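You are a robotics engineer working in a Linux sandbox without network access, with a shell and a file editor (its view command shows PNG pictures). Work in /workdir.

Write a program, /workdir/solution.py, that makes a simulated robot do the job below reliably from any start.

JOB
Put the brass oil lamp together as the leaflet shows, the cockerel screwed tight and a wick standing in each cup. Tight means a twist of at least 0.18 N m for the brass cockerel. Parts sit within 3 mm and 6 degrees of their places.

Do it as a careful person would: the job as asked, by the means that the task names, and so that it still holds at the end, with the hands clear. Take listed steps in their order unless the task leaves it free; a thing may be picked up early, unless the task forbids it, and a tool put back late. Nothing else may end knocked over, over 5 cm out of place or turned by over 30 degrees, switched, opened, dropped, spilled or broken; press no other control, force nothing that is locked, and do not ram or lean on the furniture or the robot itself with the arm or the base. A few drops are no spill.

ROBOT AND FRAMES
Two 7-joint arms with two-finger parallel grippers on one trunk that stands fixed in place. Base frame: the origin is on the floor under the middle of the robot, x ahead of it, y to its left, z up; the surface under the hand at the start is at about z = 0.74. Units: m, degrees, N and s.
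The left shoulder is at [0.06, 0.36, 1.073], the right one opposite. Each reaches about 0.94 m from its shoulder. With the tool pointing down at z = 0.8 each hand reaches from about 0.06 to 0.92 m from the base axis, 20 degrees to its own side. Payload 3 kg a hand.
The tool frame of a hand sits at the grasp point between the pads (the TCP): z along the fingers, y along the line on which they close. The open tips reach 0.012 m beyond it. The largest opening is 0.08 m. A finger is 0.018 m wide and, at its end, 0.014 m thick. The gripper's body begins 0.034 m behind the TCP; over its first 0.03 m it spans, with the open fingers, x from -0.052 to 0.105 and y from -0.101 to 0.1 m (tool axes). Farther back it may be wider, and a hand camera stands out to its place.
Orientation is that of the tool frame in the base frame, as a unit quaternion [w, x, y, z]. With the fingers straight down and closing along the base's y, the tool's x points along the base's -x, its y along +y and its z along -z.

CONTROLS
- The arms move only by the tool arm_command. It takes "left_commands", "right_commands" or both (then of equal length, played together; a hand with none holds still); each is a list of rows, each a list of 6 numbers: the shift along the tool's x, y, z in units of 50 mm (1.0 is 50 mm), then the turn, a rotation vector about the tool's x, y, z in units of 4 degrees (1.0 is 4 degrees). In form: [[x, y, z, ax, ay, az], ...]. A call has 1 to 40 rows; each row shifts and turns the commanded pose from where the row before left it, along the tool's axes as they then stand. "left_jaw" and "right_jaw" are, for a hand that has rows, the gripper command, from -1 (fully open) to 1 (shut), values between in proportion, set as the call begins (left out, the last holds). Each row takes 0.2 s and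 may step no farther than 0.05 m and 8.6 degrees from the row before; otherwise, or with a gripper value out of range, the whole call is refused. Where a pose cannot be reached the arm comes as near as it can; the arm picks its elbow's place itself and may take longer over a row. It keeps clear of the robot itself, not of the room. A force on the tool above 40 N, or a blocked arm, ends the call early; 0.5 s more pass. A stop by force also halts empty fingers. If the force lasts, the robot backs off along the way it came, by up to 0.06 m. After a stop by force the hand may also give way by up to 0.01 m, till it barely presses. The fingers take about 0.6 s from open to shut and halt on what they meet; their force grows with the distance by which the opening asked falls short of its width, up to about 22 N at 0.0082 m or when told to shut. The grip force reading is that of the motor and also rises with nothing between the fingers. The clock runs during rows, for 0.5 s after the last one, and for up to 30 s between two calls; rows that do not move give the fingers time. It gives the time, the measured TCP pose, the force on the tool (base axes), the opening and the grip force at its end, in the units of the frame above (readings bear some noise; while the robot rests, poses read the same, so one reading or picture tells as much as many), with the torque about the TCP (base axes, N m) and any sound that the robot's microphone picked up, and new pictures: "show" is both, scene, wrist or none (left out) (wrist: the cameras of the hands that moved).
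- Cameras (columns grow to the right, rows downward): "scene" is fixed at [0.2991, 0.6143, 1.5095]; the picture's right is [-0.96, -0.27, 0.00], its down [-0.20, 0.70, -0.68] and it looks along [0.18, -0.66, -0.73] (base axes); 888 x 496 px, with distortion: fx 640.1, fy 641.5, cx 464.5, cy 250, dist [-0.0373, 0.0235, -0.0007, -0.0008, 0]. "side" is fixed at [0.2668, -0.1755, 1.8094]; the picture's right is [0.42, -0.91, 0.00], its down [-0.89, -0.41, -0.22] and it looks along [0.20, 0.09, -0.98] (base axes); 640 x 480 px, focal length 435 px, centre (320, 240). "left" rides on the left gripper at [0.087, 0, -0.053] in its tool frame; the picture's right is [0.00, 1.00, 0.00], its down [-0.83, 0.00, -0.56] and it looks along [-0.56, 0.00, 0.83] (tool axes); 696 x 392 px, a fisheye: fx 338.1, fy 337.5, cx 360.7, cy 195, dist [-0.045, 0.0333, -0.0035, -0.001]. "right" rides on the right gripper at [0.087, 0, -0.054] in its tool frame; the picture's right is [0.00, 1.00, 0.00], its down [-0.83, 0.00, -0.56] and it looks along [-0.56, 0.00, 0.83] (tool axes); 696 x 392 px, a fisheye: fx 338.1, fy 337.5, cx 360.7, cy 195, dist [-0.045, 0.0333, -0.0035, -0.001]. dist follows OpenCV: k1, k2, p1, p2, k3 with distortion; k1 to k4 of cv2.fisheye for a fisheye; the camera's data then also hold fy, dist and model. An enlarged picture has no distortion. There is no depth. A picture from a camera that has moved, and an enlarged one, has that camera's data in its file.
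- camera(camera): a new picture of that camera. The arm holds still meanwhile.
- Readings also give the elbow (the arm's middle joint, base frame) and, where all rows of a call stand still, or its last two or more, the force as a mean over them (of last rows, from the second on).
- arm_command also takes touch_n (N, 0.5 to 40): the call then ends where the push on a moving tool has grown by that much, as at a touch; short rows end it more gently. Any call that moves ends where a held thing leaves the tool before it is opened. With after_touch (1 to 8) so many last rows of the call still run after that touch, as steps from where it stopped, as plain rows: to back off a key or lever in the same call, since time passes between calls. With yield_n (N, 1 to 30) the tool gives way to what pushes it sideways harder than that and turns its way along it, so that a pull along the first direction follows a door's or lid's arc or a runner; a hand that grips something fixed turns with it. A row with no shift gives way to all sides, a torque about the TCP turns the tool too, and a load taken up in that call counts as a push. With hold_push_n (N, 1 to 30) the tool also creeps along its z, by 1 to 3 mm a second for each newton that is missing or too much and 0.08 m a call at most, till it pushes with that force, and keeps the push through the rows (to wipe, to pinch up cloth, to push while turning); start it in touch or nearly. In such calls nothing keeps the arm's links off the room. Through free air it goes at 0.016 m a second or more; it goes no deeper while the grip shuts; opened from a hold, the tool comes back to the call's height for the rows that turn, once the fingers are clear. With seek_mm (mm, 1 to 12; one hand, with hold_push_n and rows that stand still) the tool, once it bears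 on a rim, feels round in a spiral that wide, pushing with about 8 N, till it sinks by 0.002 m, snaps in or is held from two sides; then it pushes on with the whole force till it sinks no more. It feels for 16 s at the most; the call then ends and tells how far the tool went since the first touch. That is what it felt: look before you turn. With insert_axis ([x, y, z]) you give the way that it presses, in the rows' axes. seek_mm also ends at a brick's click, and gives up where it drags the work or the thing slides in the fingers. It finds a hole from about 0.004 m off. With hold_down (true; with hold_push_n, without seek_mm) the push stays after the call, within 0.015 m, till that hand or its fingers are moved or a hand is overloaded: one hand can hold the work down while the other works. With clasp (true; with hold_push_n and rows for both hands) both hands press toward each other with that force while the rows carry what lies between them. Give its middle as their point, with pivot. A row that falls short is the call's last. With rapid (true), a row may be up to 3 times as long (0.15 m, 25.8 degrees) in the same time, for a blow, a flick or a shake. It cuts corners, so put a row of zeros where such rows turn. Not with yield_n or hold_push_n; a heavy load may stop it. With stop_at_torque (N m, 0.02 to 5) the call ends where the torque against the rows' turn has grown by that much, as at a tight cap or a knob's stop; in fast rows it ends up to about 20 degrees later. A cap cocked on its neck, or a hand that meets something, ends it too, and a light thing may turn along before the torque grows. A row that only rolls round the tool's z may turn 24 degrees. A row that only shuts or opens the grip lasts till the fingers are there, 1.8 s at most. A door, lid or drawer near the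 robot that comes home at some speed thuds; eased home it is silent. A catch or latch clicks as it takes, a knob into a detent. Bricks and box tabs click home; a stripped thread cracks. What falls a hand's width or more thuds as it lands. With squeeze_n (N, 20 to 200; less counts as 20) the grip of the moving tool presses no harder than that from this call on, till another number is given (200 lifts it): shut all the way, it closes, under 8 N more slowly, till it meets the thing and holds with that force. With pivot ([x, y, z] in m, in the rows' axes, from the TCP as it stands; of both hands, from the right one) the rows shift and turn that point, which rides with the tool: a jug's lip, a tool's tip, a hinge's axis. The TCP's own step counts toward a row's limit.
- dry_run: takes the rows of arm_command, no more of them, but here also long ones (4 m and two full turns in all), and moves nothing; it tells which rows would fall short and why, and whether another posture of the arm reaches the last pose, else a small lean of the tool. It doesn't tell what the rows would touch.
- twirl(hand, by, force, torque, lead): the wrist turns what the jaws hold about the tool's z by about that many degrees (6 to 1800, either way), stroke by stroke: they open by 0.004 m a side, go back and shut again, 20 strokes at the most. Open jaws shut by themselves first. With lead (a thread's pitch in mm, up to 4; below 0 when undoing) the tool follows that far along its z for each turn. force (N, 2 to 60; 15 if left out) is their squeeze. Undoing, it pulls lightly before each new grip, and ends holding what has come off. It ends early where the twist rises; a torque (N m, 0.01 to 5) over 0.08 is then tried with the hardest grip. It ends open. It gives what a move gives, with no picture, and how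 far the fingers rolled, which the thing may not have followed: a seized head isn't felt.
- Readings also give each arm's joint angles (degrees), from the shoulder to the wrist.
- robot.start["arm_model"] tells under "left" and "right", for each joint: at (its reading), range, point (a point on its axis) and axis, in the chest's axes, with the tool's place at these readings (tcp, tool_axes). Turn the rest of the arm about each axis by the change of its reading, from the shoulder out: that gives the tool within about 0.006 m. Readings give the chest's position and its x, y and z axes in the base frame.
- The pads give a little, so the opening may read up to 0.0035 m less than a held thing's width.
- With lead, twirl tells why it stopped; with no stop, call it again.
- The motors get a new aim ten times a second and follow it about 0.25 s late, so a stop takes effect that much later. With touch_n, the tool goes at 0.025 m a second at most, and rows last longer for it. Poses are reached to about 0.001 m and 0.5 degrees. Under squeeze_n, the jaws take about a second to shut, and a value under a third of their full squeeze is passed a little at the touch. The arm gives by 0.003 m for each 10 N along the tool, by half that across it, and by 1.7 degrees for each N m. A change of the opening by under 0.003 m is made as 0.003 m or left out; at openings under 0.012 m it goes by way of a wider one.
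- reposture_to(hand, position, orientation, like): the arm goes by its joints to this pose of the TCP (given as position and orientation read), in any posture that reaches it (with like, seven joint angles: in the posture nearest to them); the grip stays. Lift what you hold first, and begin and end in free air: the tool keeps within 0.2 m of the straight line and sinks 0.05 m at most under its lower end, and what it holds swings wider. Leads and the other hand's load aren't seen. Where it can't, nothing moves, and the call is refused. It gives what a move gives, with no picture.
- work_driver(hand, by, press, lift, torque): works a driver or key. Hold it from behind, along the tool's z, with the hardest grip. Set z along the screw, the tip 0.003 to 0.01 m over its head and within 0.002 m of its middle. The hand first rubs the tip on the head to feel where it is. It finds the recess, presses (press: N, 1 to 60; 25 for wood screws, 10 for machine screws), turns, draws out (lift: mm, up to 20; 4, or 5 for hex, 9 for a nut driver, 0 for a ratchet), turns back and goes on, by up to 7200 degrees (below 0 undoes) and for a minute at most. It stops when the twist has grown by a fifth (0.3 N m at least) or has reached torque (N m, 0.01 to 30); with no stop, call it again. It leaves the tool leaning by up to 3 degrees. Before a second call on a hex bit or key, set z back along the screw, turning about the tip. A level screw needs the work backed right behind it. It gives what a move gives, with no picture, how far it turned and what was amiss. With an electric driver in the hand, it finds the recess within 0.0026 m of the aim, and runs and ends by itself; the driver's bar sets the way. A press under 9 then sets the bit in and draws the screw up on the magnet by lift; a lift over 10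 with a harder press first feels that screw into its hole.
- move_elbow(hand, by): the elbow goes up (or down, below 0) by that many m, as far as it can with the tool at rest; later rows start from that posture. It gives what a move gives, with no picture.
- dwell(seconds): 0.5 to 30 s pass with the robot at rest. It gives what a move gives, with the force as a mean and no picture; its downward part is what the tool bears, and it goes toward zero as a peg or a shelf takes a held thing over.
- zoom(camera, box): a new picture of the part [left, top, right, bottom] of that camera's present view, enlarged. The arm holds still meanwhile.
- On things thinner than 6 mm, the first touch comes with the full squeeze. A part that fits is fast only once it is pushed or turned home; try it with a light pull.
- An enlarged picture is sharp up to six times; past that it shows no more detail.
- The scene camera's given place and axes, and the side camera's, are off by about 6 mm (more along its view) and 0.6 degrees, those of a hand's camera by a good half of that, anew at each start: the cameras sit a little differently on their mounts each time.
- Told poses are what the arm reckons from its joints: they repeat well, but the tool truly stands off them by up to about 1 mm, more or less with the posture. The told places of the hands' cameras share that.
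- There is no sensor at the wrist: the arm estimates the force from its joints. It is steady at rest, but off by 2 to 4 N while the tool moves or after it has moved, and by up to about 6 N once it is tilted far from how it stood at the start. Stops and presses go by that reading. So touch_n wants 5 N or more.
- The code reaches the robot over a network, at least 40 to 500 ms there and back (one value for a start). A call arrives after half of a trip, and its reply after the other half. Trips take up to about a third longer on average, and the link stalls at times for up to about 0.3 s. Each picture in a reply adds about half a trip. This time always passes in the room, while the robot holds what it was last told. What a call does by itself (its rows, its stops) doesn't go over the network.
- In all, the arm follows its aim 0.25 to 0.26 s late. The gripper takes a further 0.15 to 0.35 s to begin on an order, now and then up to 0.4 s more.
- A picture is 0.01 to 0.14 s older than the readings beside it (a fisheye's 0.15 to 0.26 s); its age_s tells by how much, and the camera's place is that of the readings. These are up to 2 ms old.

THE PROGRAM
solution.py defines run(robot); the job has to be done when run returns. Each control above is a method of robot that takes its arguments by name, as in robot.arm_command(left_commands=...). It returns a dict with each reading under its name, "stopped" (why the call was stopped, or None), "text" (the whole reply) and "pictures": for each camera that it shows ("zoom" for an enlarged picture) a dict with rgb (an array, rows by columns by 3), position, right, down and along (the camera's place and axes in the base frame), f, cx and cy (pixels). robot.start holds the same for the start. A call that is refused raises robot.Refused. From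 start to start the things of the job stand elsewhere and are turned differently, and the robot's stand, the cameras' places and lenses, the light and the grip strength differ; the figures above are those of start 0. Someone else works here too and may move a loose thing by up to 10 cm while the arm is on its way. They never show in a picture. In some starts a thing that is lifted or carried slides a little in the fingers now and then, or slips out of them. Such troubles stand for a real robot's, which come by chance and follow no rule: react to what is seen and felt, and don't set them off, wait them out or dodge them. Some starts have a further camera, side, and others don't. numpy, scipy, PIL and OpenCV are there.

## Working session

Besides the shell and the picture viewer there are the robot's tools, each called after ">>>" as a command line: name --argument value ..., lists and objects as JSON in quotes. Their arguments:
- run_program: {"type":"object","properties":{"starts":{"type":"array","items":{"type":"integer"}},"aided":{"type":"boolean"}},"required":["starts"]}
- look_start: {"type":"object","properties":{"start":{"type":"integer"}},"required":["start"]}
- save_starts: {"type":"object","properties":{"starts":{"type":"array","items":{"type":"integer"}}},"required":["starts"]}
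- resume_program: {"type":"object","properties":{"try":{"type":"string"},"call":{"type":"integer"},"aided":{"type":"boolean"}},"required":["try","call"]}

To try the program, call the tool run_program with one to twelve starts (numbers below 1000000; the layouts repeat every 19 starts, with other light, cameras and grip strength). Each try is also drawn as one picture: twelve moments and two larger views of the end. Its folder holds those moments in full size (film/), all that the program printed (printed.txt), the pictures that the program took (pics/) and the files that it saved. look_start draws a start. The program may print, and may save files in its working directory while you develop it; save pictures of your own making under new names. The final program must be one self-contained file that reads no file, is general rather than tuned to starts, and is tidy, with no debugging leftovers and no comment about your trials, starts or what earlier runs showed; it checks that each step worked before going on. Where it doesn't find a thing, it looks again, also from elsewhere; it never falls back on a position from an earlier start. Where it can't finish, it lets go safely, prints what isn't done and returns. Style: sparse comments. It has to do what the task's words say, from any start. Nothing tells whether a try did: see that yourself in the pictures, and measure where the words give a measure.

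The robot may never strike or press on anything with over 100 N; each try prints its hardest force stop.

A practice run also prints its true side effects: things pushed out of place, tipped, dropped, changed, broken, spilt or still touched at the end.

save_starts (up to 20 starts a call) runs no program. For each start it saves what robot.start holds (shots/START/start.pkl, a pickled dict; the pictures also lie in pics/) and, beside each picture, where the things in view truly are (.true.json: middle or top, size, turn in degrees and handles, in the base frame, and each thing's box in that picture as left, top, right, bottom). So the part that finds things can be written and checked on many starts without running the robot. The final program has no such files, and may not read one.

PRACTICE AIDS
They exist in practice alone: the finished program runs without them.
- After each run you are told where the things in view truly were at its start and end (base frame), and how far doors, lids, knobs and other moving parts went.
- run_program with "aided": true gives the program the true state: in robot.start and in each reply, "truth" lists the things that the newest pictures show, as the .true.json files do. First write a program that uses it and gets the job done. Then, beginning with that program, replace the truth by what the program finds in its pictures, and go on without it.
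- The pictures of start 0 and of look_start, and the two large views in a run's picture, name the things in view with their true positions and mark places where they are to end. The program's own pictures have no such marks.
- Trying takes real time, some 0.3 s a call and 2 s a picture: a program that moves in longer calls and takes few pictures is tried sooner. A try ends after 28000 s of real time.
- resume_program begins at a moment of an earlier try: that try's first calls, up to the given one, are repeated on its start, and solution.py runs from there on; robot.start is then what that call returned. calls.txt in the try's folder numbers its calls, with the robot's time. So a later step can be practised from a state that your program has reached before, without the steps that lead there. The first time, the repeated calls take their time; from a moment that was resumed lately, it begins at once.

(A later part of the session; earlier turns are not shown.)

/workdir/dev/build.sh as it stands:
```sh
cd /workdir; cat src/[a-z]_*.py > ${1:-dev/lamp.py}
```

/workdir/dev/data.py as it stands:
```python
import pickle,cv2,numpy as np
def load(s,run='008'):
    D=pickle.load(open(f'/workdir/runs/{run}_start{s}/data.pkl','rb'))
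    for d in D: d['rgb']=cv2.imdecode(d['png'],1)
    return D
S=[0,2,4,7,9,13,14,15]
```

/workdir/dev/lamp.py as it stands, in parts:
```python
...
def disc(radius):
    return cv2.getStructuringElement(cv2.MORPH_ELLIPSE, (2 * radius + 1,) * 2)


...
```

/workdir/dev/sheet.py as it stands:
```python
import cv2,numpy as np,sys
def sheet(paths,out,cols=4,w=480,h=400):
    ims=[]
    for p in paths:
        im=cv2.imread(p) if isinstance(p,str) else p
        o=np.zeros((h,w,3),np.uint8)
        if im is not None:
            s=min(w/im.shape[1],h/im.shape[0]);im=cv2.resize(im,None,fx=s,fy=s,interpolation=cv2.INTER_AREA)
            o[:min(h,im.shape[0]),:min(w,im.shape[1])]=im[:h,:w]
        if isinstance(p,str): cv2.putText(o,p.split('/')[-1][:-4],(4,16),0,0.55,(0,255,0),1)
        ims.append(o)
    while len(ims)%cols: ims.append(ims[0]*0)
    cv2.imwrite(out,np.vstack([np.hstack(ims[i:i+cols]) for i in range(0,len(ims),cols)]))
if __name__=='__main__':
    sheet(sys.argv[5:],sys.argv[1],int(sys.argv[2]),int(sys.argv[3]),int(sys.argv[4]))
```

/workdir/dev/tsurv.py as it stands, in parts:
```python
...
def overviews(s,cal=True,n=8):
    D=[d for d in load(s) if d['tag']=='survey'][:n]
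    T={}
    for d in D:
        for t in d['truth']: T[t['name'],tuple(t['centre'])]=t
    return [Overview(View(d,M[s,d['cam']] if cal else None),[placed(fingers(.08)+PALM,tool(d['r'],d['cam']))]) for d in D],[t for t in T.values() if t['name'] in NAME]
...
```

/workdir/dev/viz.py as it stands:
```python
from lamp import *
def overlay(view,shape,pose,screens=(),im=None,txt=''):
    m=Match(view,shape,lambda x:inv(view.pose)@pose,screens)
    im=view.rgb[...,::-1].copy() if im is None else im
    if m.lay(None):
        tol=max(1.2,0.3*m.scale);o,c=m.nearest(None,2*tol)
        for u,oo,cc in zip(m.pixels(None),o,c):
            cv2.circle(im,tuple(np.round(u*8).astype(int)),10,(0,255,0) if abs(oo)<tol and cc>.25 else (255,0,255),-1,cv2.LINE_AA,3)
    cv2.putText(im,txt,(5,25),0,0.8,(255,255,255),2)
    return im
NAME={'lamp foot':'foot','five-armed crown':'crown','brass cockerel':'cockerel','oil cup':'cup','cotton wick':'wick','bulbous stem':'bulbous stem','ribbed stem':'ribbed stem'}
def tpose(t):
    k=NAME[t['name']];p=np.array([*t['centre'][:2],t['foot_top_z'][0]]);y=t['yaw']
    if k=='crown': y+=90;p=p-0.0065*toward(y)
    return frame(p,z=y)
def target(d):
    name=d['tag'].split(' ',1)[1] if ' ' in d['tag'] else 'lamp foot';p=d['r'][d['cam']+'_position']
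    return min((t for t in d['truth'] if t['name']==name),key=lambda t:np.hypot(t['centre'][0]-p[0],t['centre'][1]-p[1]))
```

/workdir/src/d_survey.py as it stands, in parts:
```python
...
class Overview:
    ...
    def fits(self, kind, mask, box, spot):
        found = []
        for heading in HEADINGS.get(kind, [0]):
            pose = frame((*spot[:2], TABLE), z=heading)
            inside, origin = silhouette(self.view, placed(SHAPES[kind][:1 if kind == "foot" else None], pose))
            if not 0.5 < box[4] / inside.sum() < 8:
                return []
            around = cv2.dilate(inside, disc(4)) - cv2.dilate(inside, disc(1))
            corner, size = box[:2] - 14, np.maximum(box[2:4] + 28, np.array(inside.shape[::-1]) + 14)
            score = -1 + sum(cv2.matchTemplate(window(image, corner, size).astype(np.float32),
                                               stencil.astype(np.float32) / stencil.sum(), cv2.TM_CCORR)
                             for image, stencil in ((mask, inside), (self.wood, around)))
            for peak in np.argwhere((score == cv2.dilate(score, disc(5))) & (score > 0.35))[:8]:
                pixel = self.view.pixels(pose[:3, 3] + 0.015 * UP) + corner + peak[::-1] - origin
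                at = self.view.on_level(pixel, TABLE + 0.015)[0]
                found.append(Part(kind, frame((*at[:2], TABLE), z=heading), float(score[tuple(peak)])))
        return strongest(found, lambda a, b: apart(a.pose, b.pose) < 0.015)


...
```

View /workdir/dev/a.jpg

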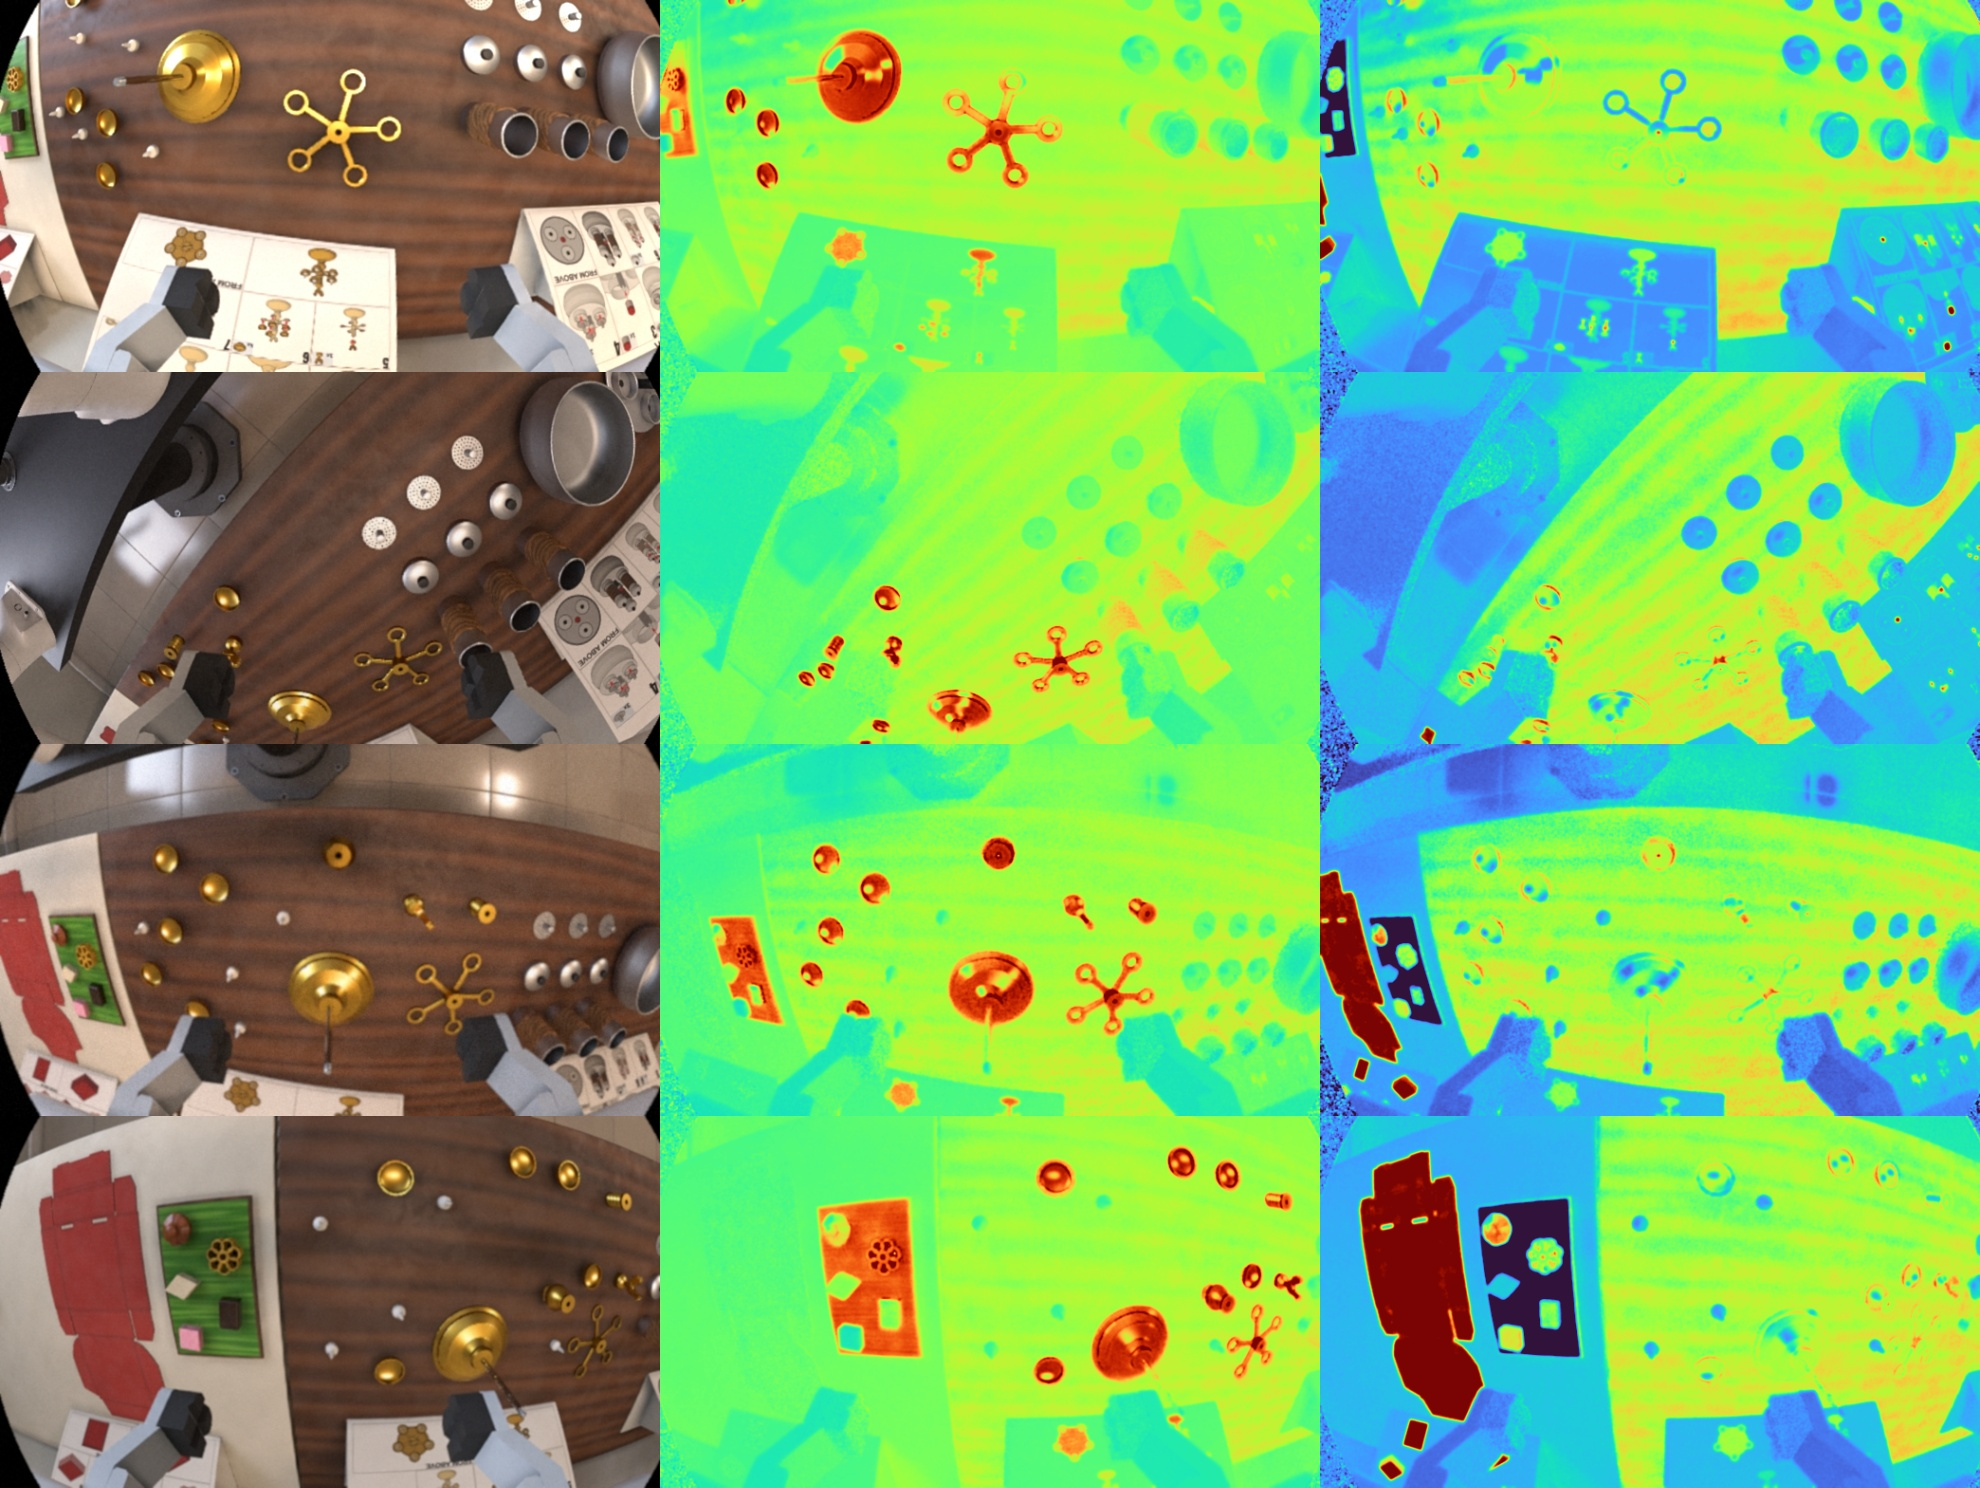

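```bash
cd /workdir; sed -i 's|stencil.astype(np.float32) / stencil.sum(), cv2|np.float32(stencil / stencil.sum()), cv2|' src/d_survey.py; sh dev/build.sh; cd dev; python3 tsurv.py
```

```text
0 15 15 cup:1.25/4 cup:1.13/3 cup:1.10/4 foo:0.98/5 wic:0.75/4 wic:0.74/4 cup:0.72/4 wic:0.71/4 cup:0.66/5 wic:0.62/3 rib:0.60/3 bul:0.50/4 wic:0.50/4 cro:0.48/2/y-2 coc:0.31/5/y-6 !!wic:0.14/16 !!wic:0.12/20 !!wic:0.05/415 !!wic:0.04/281 !!wic:0.04/334 !!wic:0.03/406 !!wic:0.02/268 !!wic:0.02/109 !!wic:0.02/314 !!wic:0.02/352 !!wic:0.01/371 !!wic:0.01/297 !!wic:0.01/361 !!wic:0.01/240 !!wic:0.01/58 !!wic:0.01/293 !!wic:0.01/388 !!wic:0.01/223 !!wic:0.00/206 !!rib:0.00/83 !!wic:0.00/64 !!cup:0.00/156 !!wic:0.00/39 !!coc:0.00/89/y96 !!wic:0.00/287 !!rib:0.00/164 2.2
1.5
2 15 15 cup:1.10/2 cup:1.08/3 bul:0.96/2 wic:0.95/1 wic:0.91/1 cro:0.69/4/y-1 cup:0.57/2 cup:0.54/2 wic:0.53/2 wic:0.52/1 wic:0.51/1 foo:0.47/1 rib:0.43/3 coc:0.40/2/y-175 cup:0.33/3 !!wic:0.05/343 !!wic:0.03/137 !!wic:0.03/291 !!wic:0.03/311 !!wic:0.03/373 !!wic:0.02/233 !!wic:0.02/258 !!wic:0.02/360 !!wic:0.02/268 !!wic:0.01/215 !!coc:0.01/39/y-144 !!cup:0.01/151 !!wic:0.00/196 !!wic:0.00/173 !!wic:0.00/248 !!rib:0.00/85 !!wic:0.00/162 !!wic:0.00/231 2.1
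1.5
4 15 15 bul:1.15/4 cup:1.09/1 cup:0.91/3 cup:0.85/2 cup:0.79/3 wic:0.76/3 cup:0.69/0 rib:0.68/0 foo:0.62/2 wic:0.61/1 wic:0.58/3 coc:0.52/2/y3 wic:0.51/3 cro:0.49/1/y-2 wic:0.43/2 !!wic:0.33/298 !!wic:0.17/265 !!wic:0.08/196 !!wic:0.04/145 !!wic:0.03/146 !!wic:0.03/233 !!wic:0.03/214 !!wic:0.02/250 !!wic:0.02/188 !!rib:0.02/79 !!wic:0.02/245 !!wic:0.02/167 !!wic:0.01/136 !!wic:0.01/197 !!wic:0.01/191 !!cup:0.00/39 !!wic:0.00/169 !!rib:0.00/86 !!rib:0.00/90 !!wic:0.00/230 !!wic:0.00/145 !!wic:0.00/162 !!cup:0.00/38 2.2
1.5
7 15 15 bul:0.96/2 cup:0.76/1 wic:0.72/2 wic:0.70/3 rib:0.69/1 wic:0.68/2 cup:0.64/1 wic:0.54/2 cup:0.53/1 wic:0.42/2 foo:0.40/3 cup:0.28/5 coc:0.26/2/y-5 cro:0.23/2/y-2 cup:0.19/5 !!wic:0.03/210 !!wic:0.03/336 !!wic:0.03/267 !!wic:0.03/349 !!wic:0.02/318 !!wic:0.02/168 !!wic:0.02/217 !!wic:0.02/191 !!wic:0.01/252 !!wic:0.01/215 !!wic:0.01/333 !!wic:0.01/234 !!wic:0.00/264 !!bul:0.00/35 !!rib:0.00/38 !!wic:0.00/366 !!rib:0.00/86 !!wic:0.00/153 !!wic:0.00/179 !!wic:0.00/289 !!wic:0.00/232 !!wic:0.00/348 !!rib:0.00/85 !!bul:0.00/92 !!cup:0.00/134 !!rib:0.00/77 2.0
1.4
9 15 15 cup:1.18/4 rib:1.16/3 wic:1.12/8 cup:1.09/5 cup:0.99/7 cup:0.99/5 wic:0.75/7 bul:0.73/4 cup:0.73/7 wic:0.73/7 wic:0.72/5 cro:0.60/2/y-1 coc:0.51/2/y0 wic:0.51/9 foo:0.31/7 !!wic:0.04/171 !!wic:0.03/240 !!wic:0.03/150 !!wic:0.03/228 !!wic:0.02/239 !!wic:0.01/149 !!wic:0.01/152 !!wic:0.00/388 !!cup:0.00/41 !!wic:0.00/224 !!wic:0.00/139 !!wic:0.00/259 !!wic:0.00/204 !!coc:0.00/43/y20 !!wic:0.00/125 !!wic:0.00/179 !!wic:0.00/160 !!wic:0.00/175 2.1
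1.5
13 15 15 cup:1.24/3 cup:1.09/3 rib:1.08/3 bul:0.99/2 cup:0.93/3 wic:0.89/3 wic:0.86/3 wic:0.80/3 wic:0.73/3 cup:0.66/3 cup:0.61/2 wic:0.52/4 foo:0.51/4 cro:0.38/4/y-1 coc:0.17/4/y179 !!wic:0.03/101 !!wic:0.03/269 !!wic:0.03/99 !!wic:0.03/265 !!wic:0.02/120 !!wic:0.02/179 !!wic:0.02/194 !!wic:0.02/74 !!wic:0.02/118 !!wic:0.01/145 !!wic:0.01/144 !!wic:0.01/126 !!wic:0.01/277 !!wic:0.01/294 !!cup:0.01/106 !!wic:0.00/291 !!wic:0.00/207 !!wic:0.00/121 !!wic:0.00/216 !!wic:0.00/293 !!wic:0.00/224 !!wic:0.00/159 !!wic:0.00/196 !!wic:0.00/279 !!wic:0.00/311 !!rib:0.00/89 !!wic:0.00/279 2.4
1.5
14 15 15 foo:1.12/4 wic:0.92/2 wic:0.83/1 cup:0.79/2 wic:0.77/3 cup:0.69/3 cup:0.65/3 wic:0.64/2 bul:0.61/4 cup:0.58/5 rib:0.56/6 cup:0.39/3 cro:0.29/2/y-1 coc:0.27/5/y1 wic:0.27/3 !!wic:0.05/135 !!wic:0.04/132 !!wic:0.01/175 !!wic:0.01/156 !!rib:0.00/76 !!wic:0.00/40 !!wic:0.00/160 !!rib:0.00/88 !!wic:0.00/256 2.3
1.4
15 15 15 wic:1.07/3 cup:0.99/4 cup:0.90/3 cup:0.81/5 wic:0.78/4 rib:0.69/2 foo:0.66/4 wic:0.64/2 cup:0.50/4 bul:0.48/2 cro:0.45/1/y0 wic:0.37/3 coc:0.22/5/y-176 wic:0.13/3 cup:0.04/9 !!wic:0.03/195 !!wic:0.03/110 !!wic:0.03/207 !!wic:0.02/126 !!wic:0.02/280 !!wic:0.02/284 !!wic:0.01/144 !!wic:0.01/132 !!wic:0.01/222 !!wic:0.01/92 !!wic:0.01/136 !!wic:0.01/302 !!wic:0.01/94 !!wic:0.00/298 !!wic:0.00/305 !!wic:0.00/146 !!rib:0.00/89 !!wic:0.00/221 !!wic:0.00/237 !!wic:0.00/219 !!wic:0.00/205 !!wic:0.00/136 !!wic:0.00/286 !!rib:0.00/97 !!wic:0.00/297 !!wic:0.00/161 2.1
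1.5
```

View /workdir/dev/a.jpg

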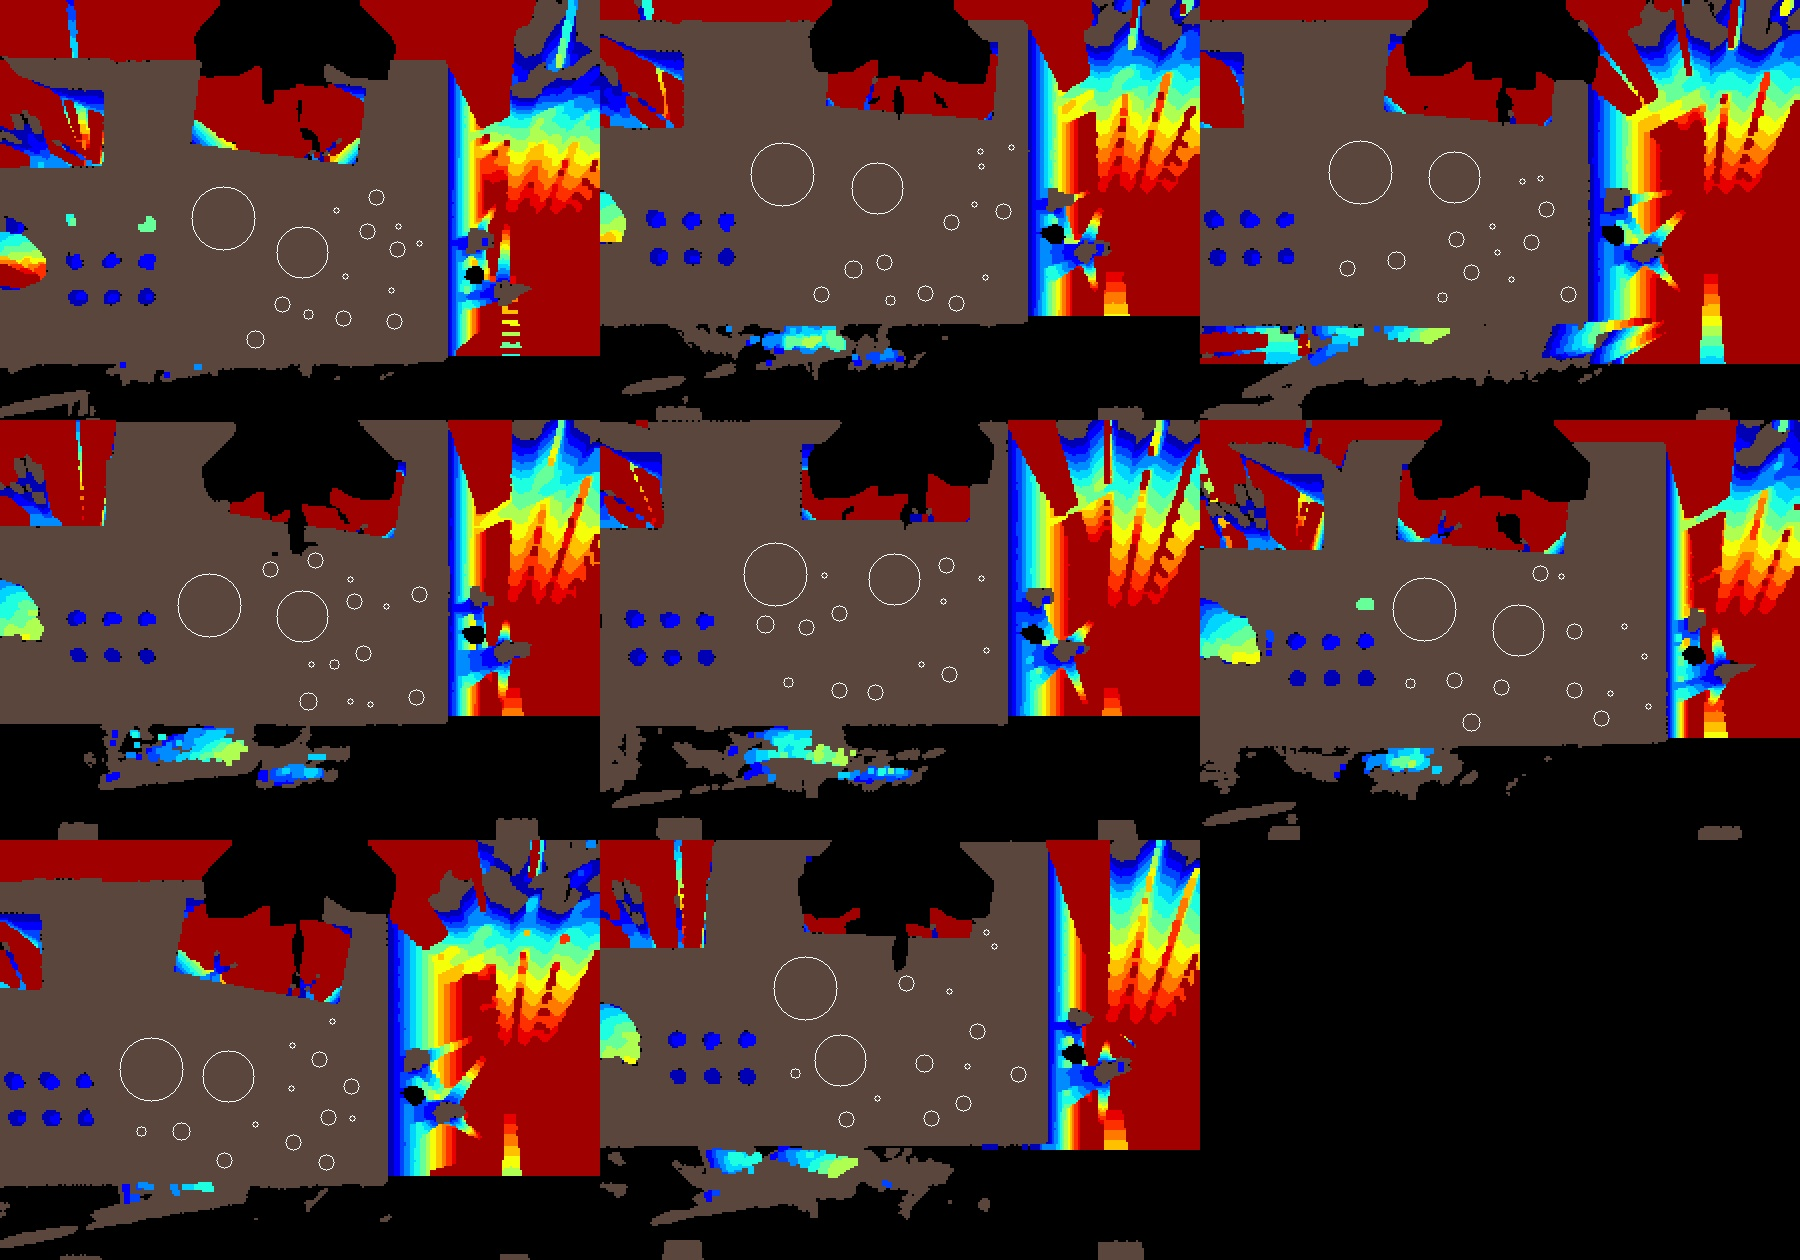

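```bash
cd /workdir/dev; python3 - <<'E'
from tsurv import *
ims=[]
for s,ii in ((4,(0,2,4,6)),(7,(0,4,6,3))):
    O,T=overviews(s)
    for i in ii:
        o=O[i];im=o.view.rgb[...,::-1].copy();bare=cv2.morphologyEx(o.wood, cv2.MORPH_OPEN, disc(3))
        im[bare>0]=im[bare>0]*[.5,1.6,.5];im[o.blind>0]=im[o.blind>0]//2+np.uint8([100,0,0]);im[o.white>0]=(255,0,255);im[o.brass>0]=(0,200,255);ims.append(im)
sheet(ims,'a.jpg',2,696,392)
E
```

```text
(no output)
```

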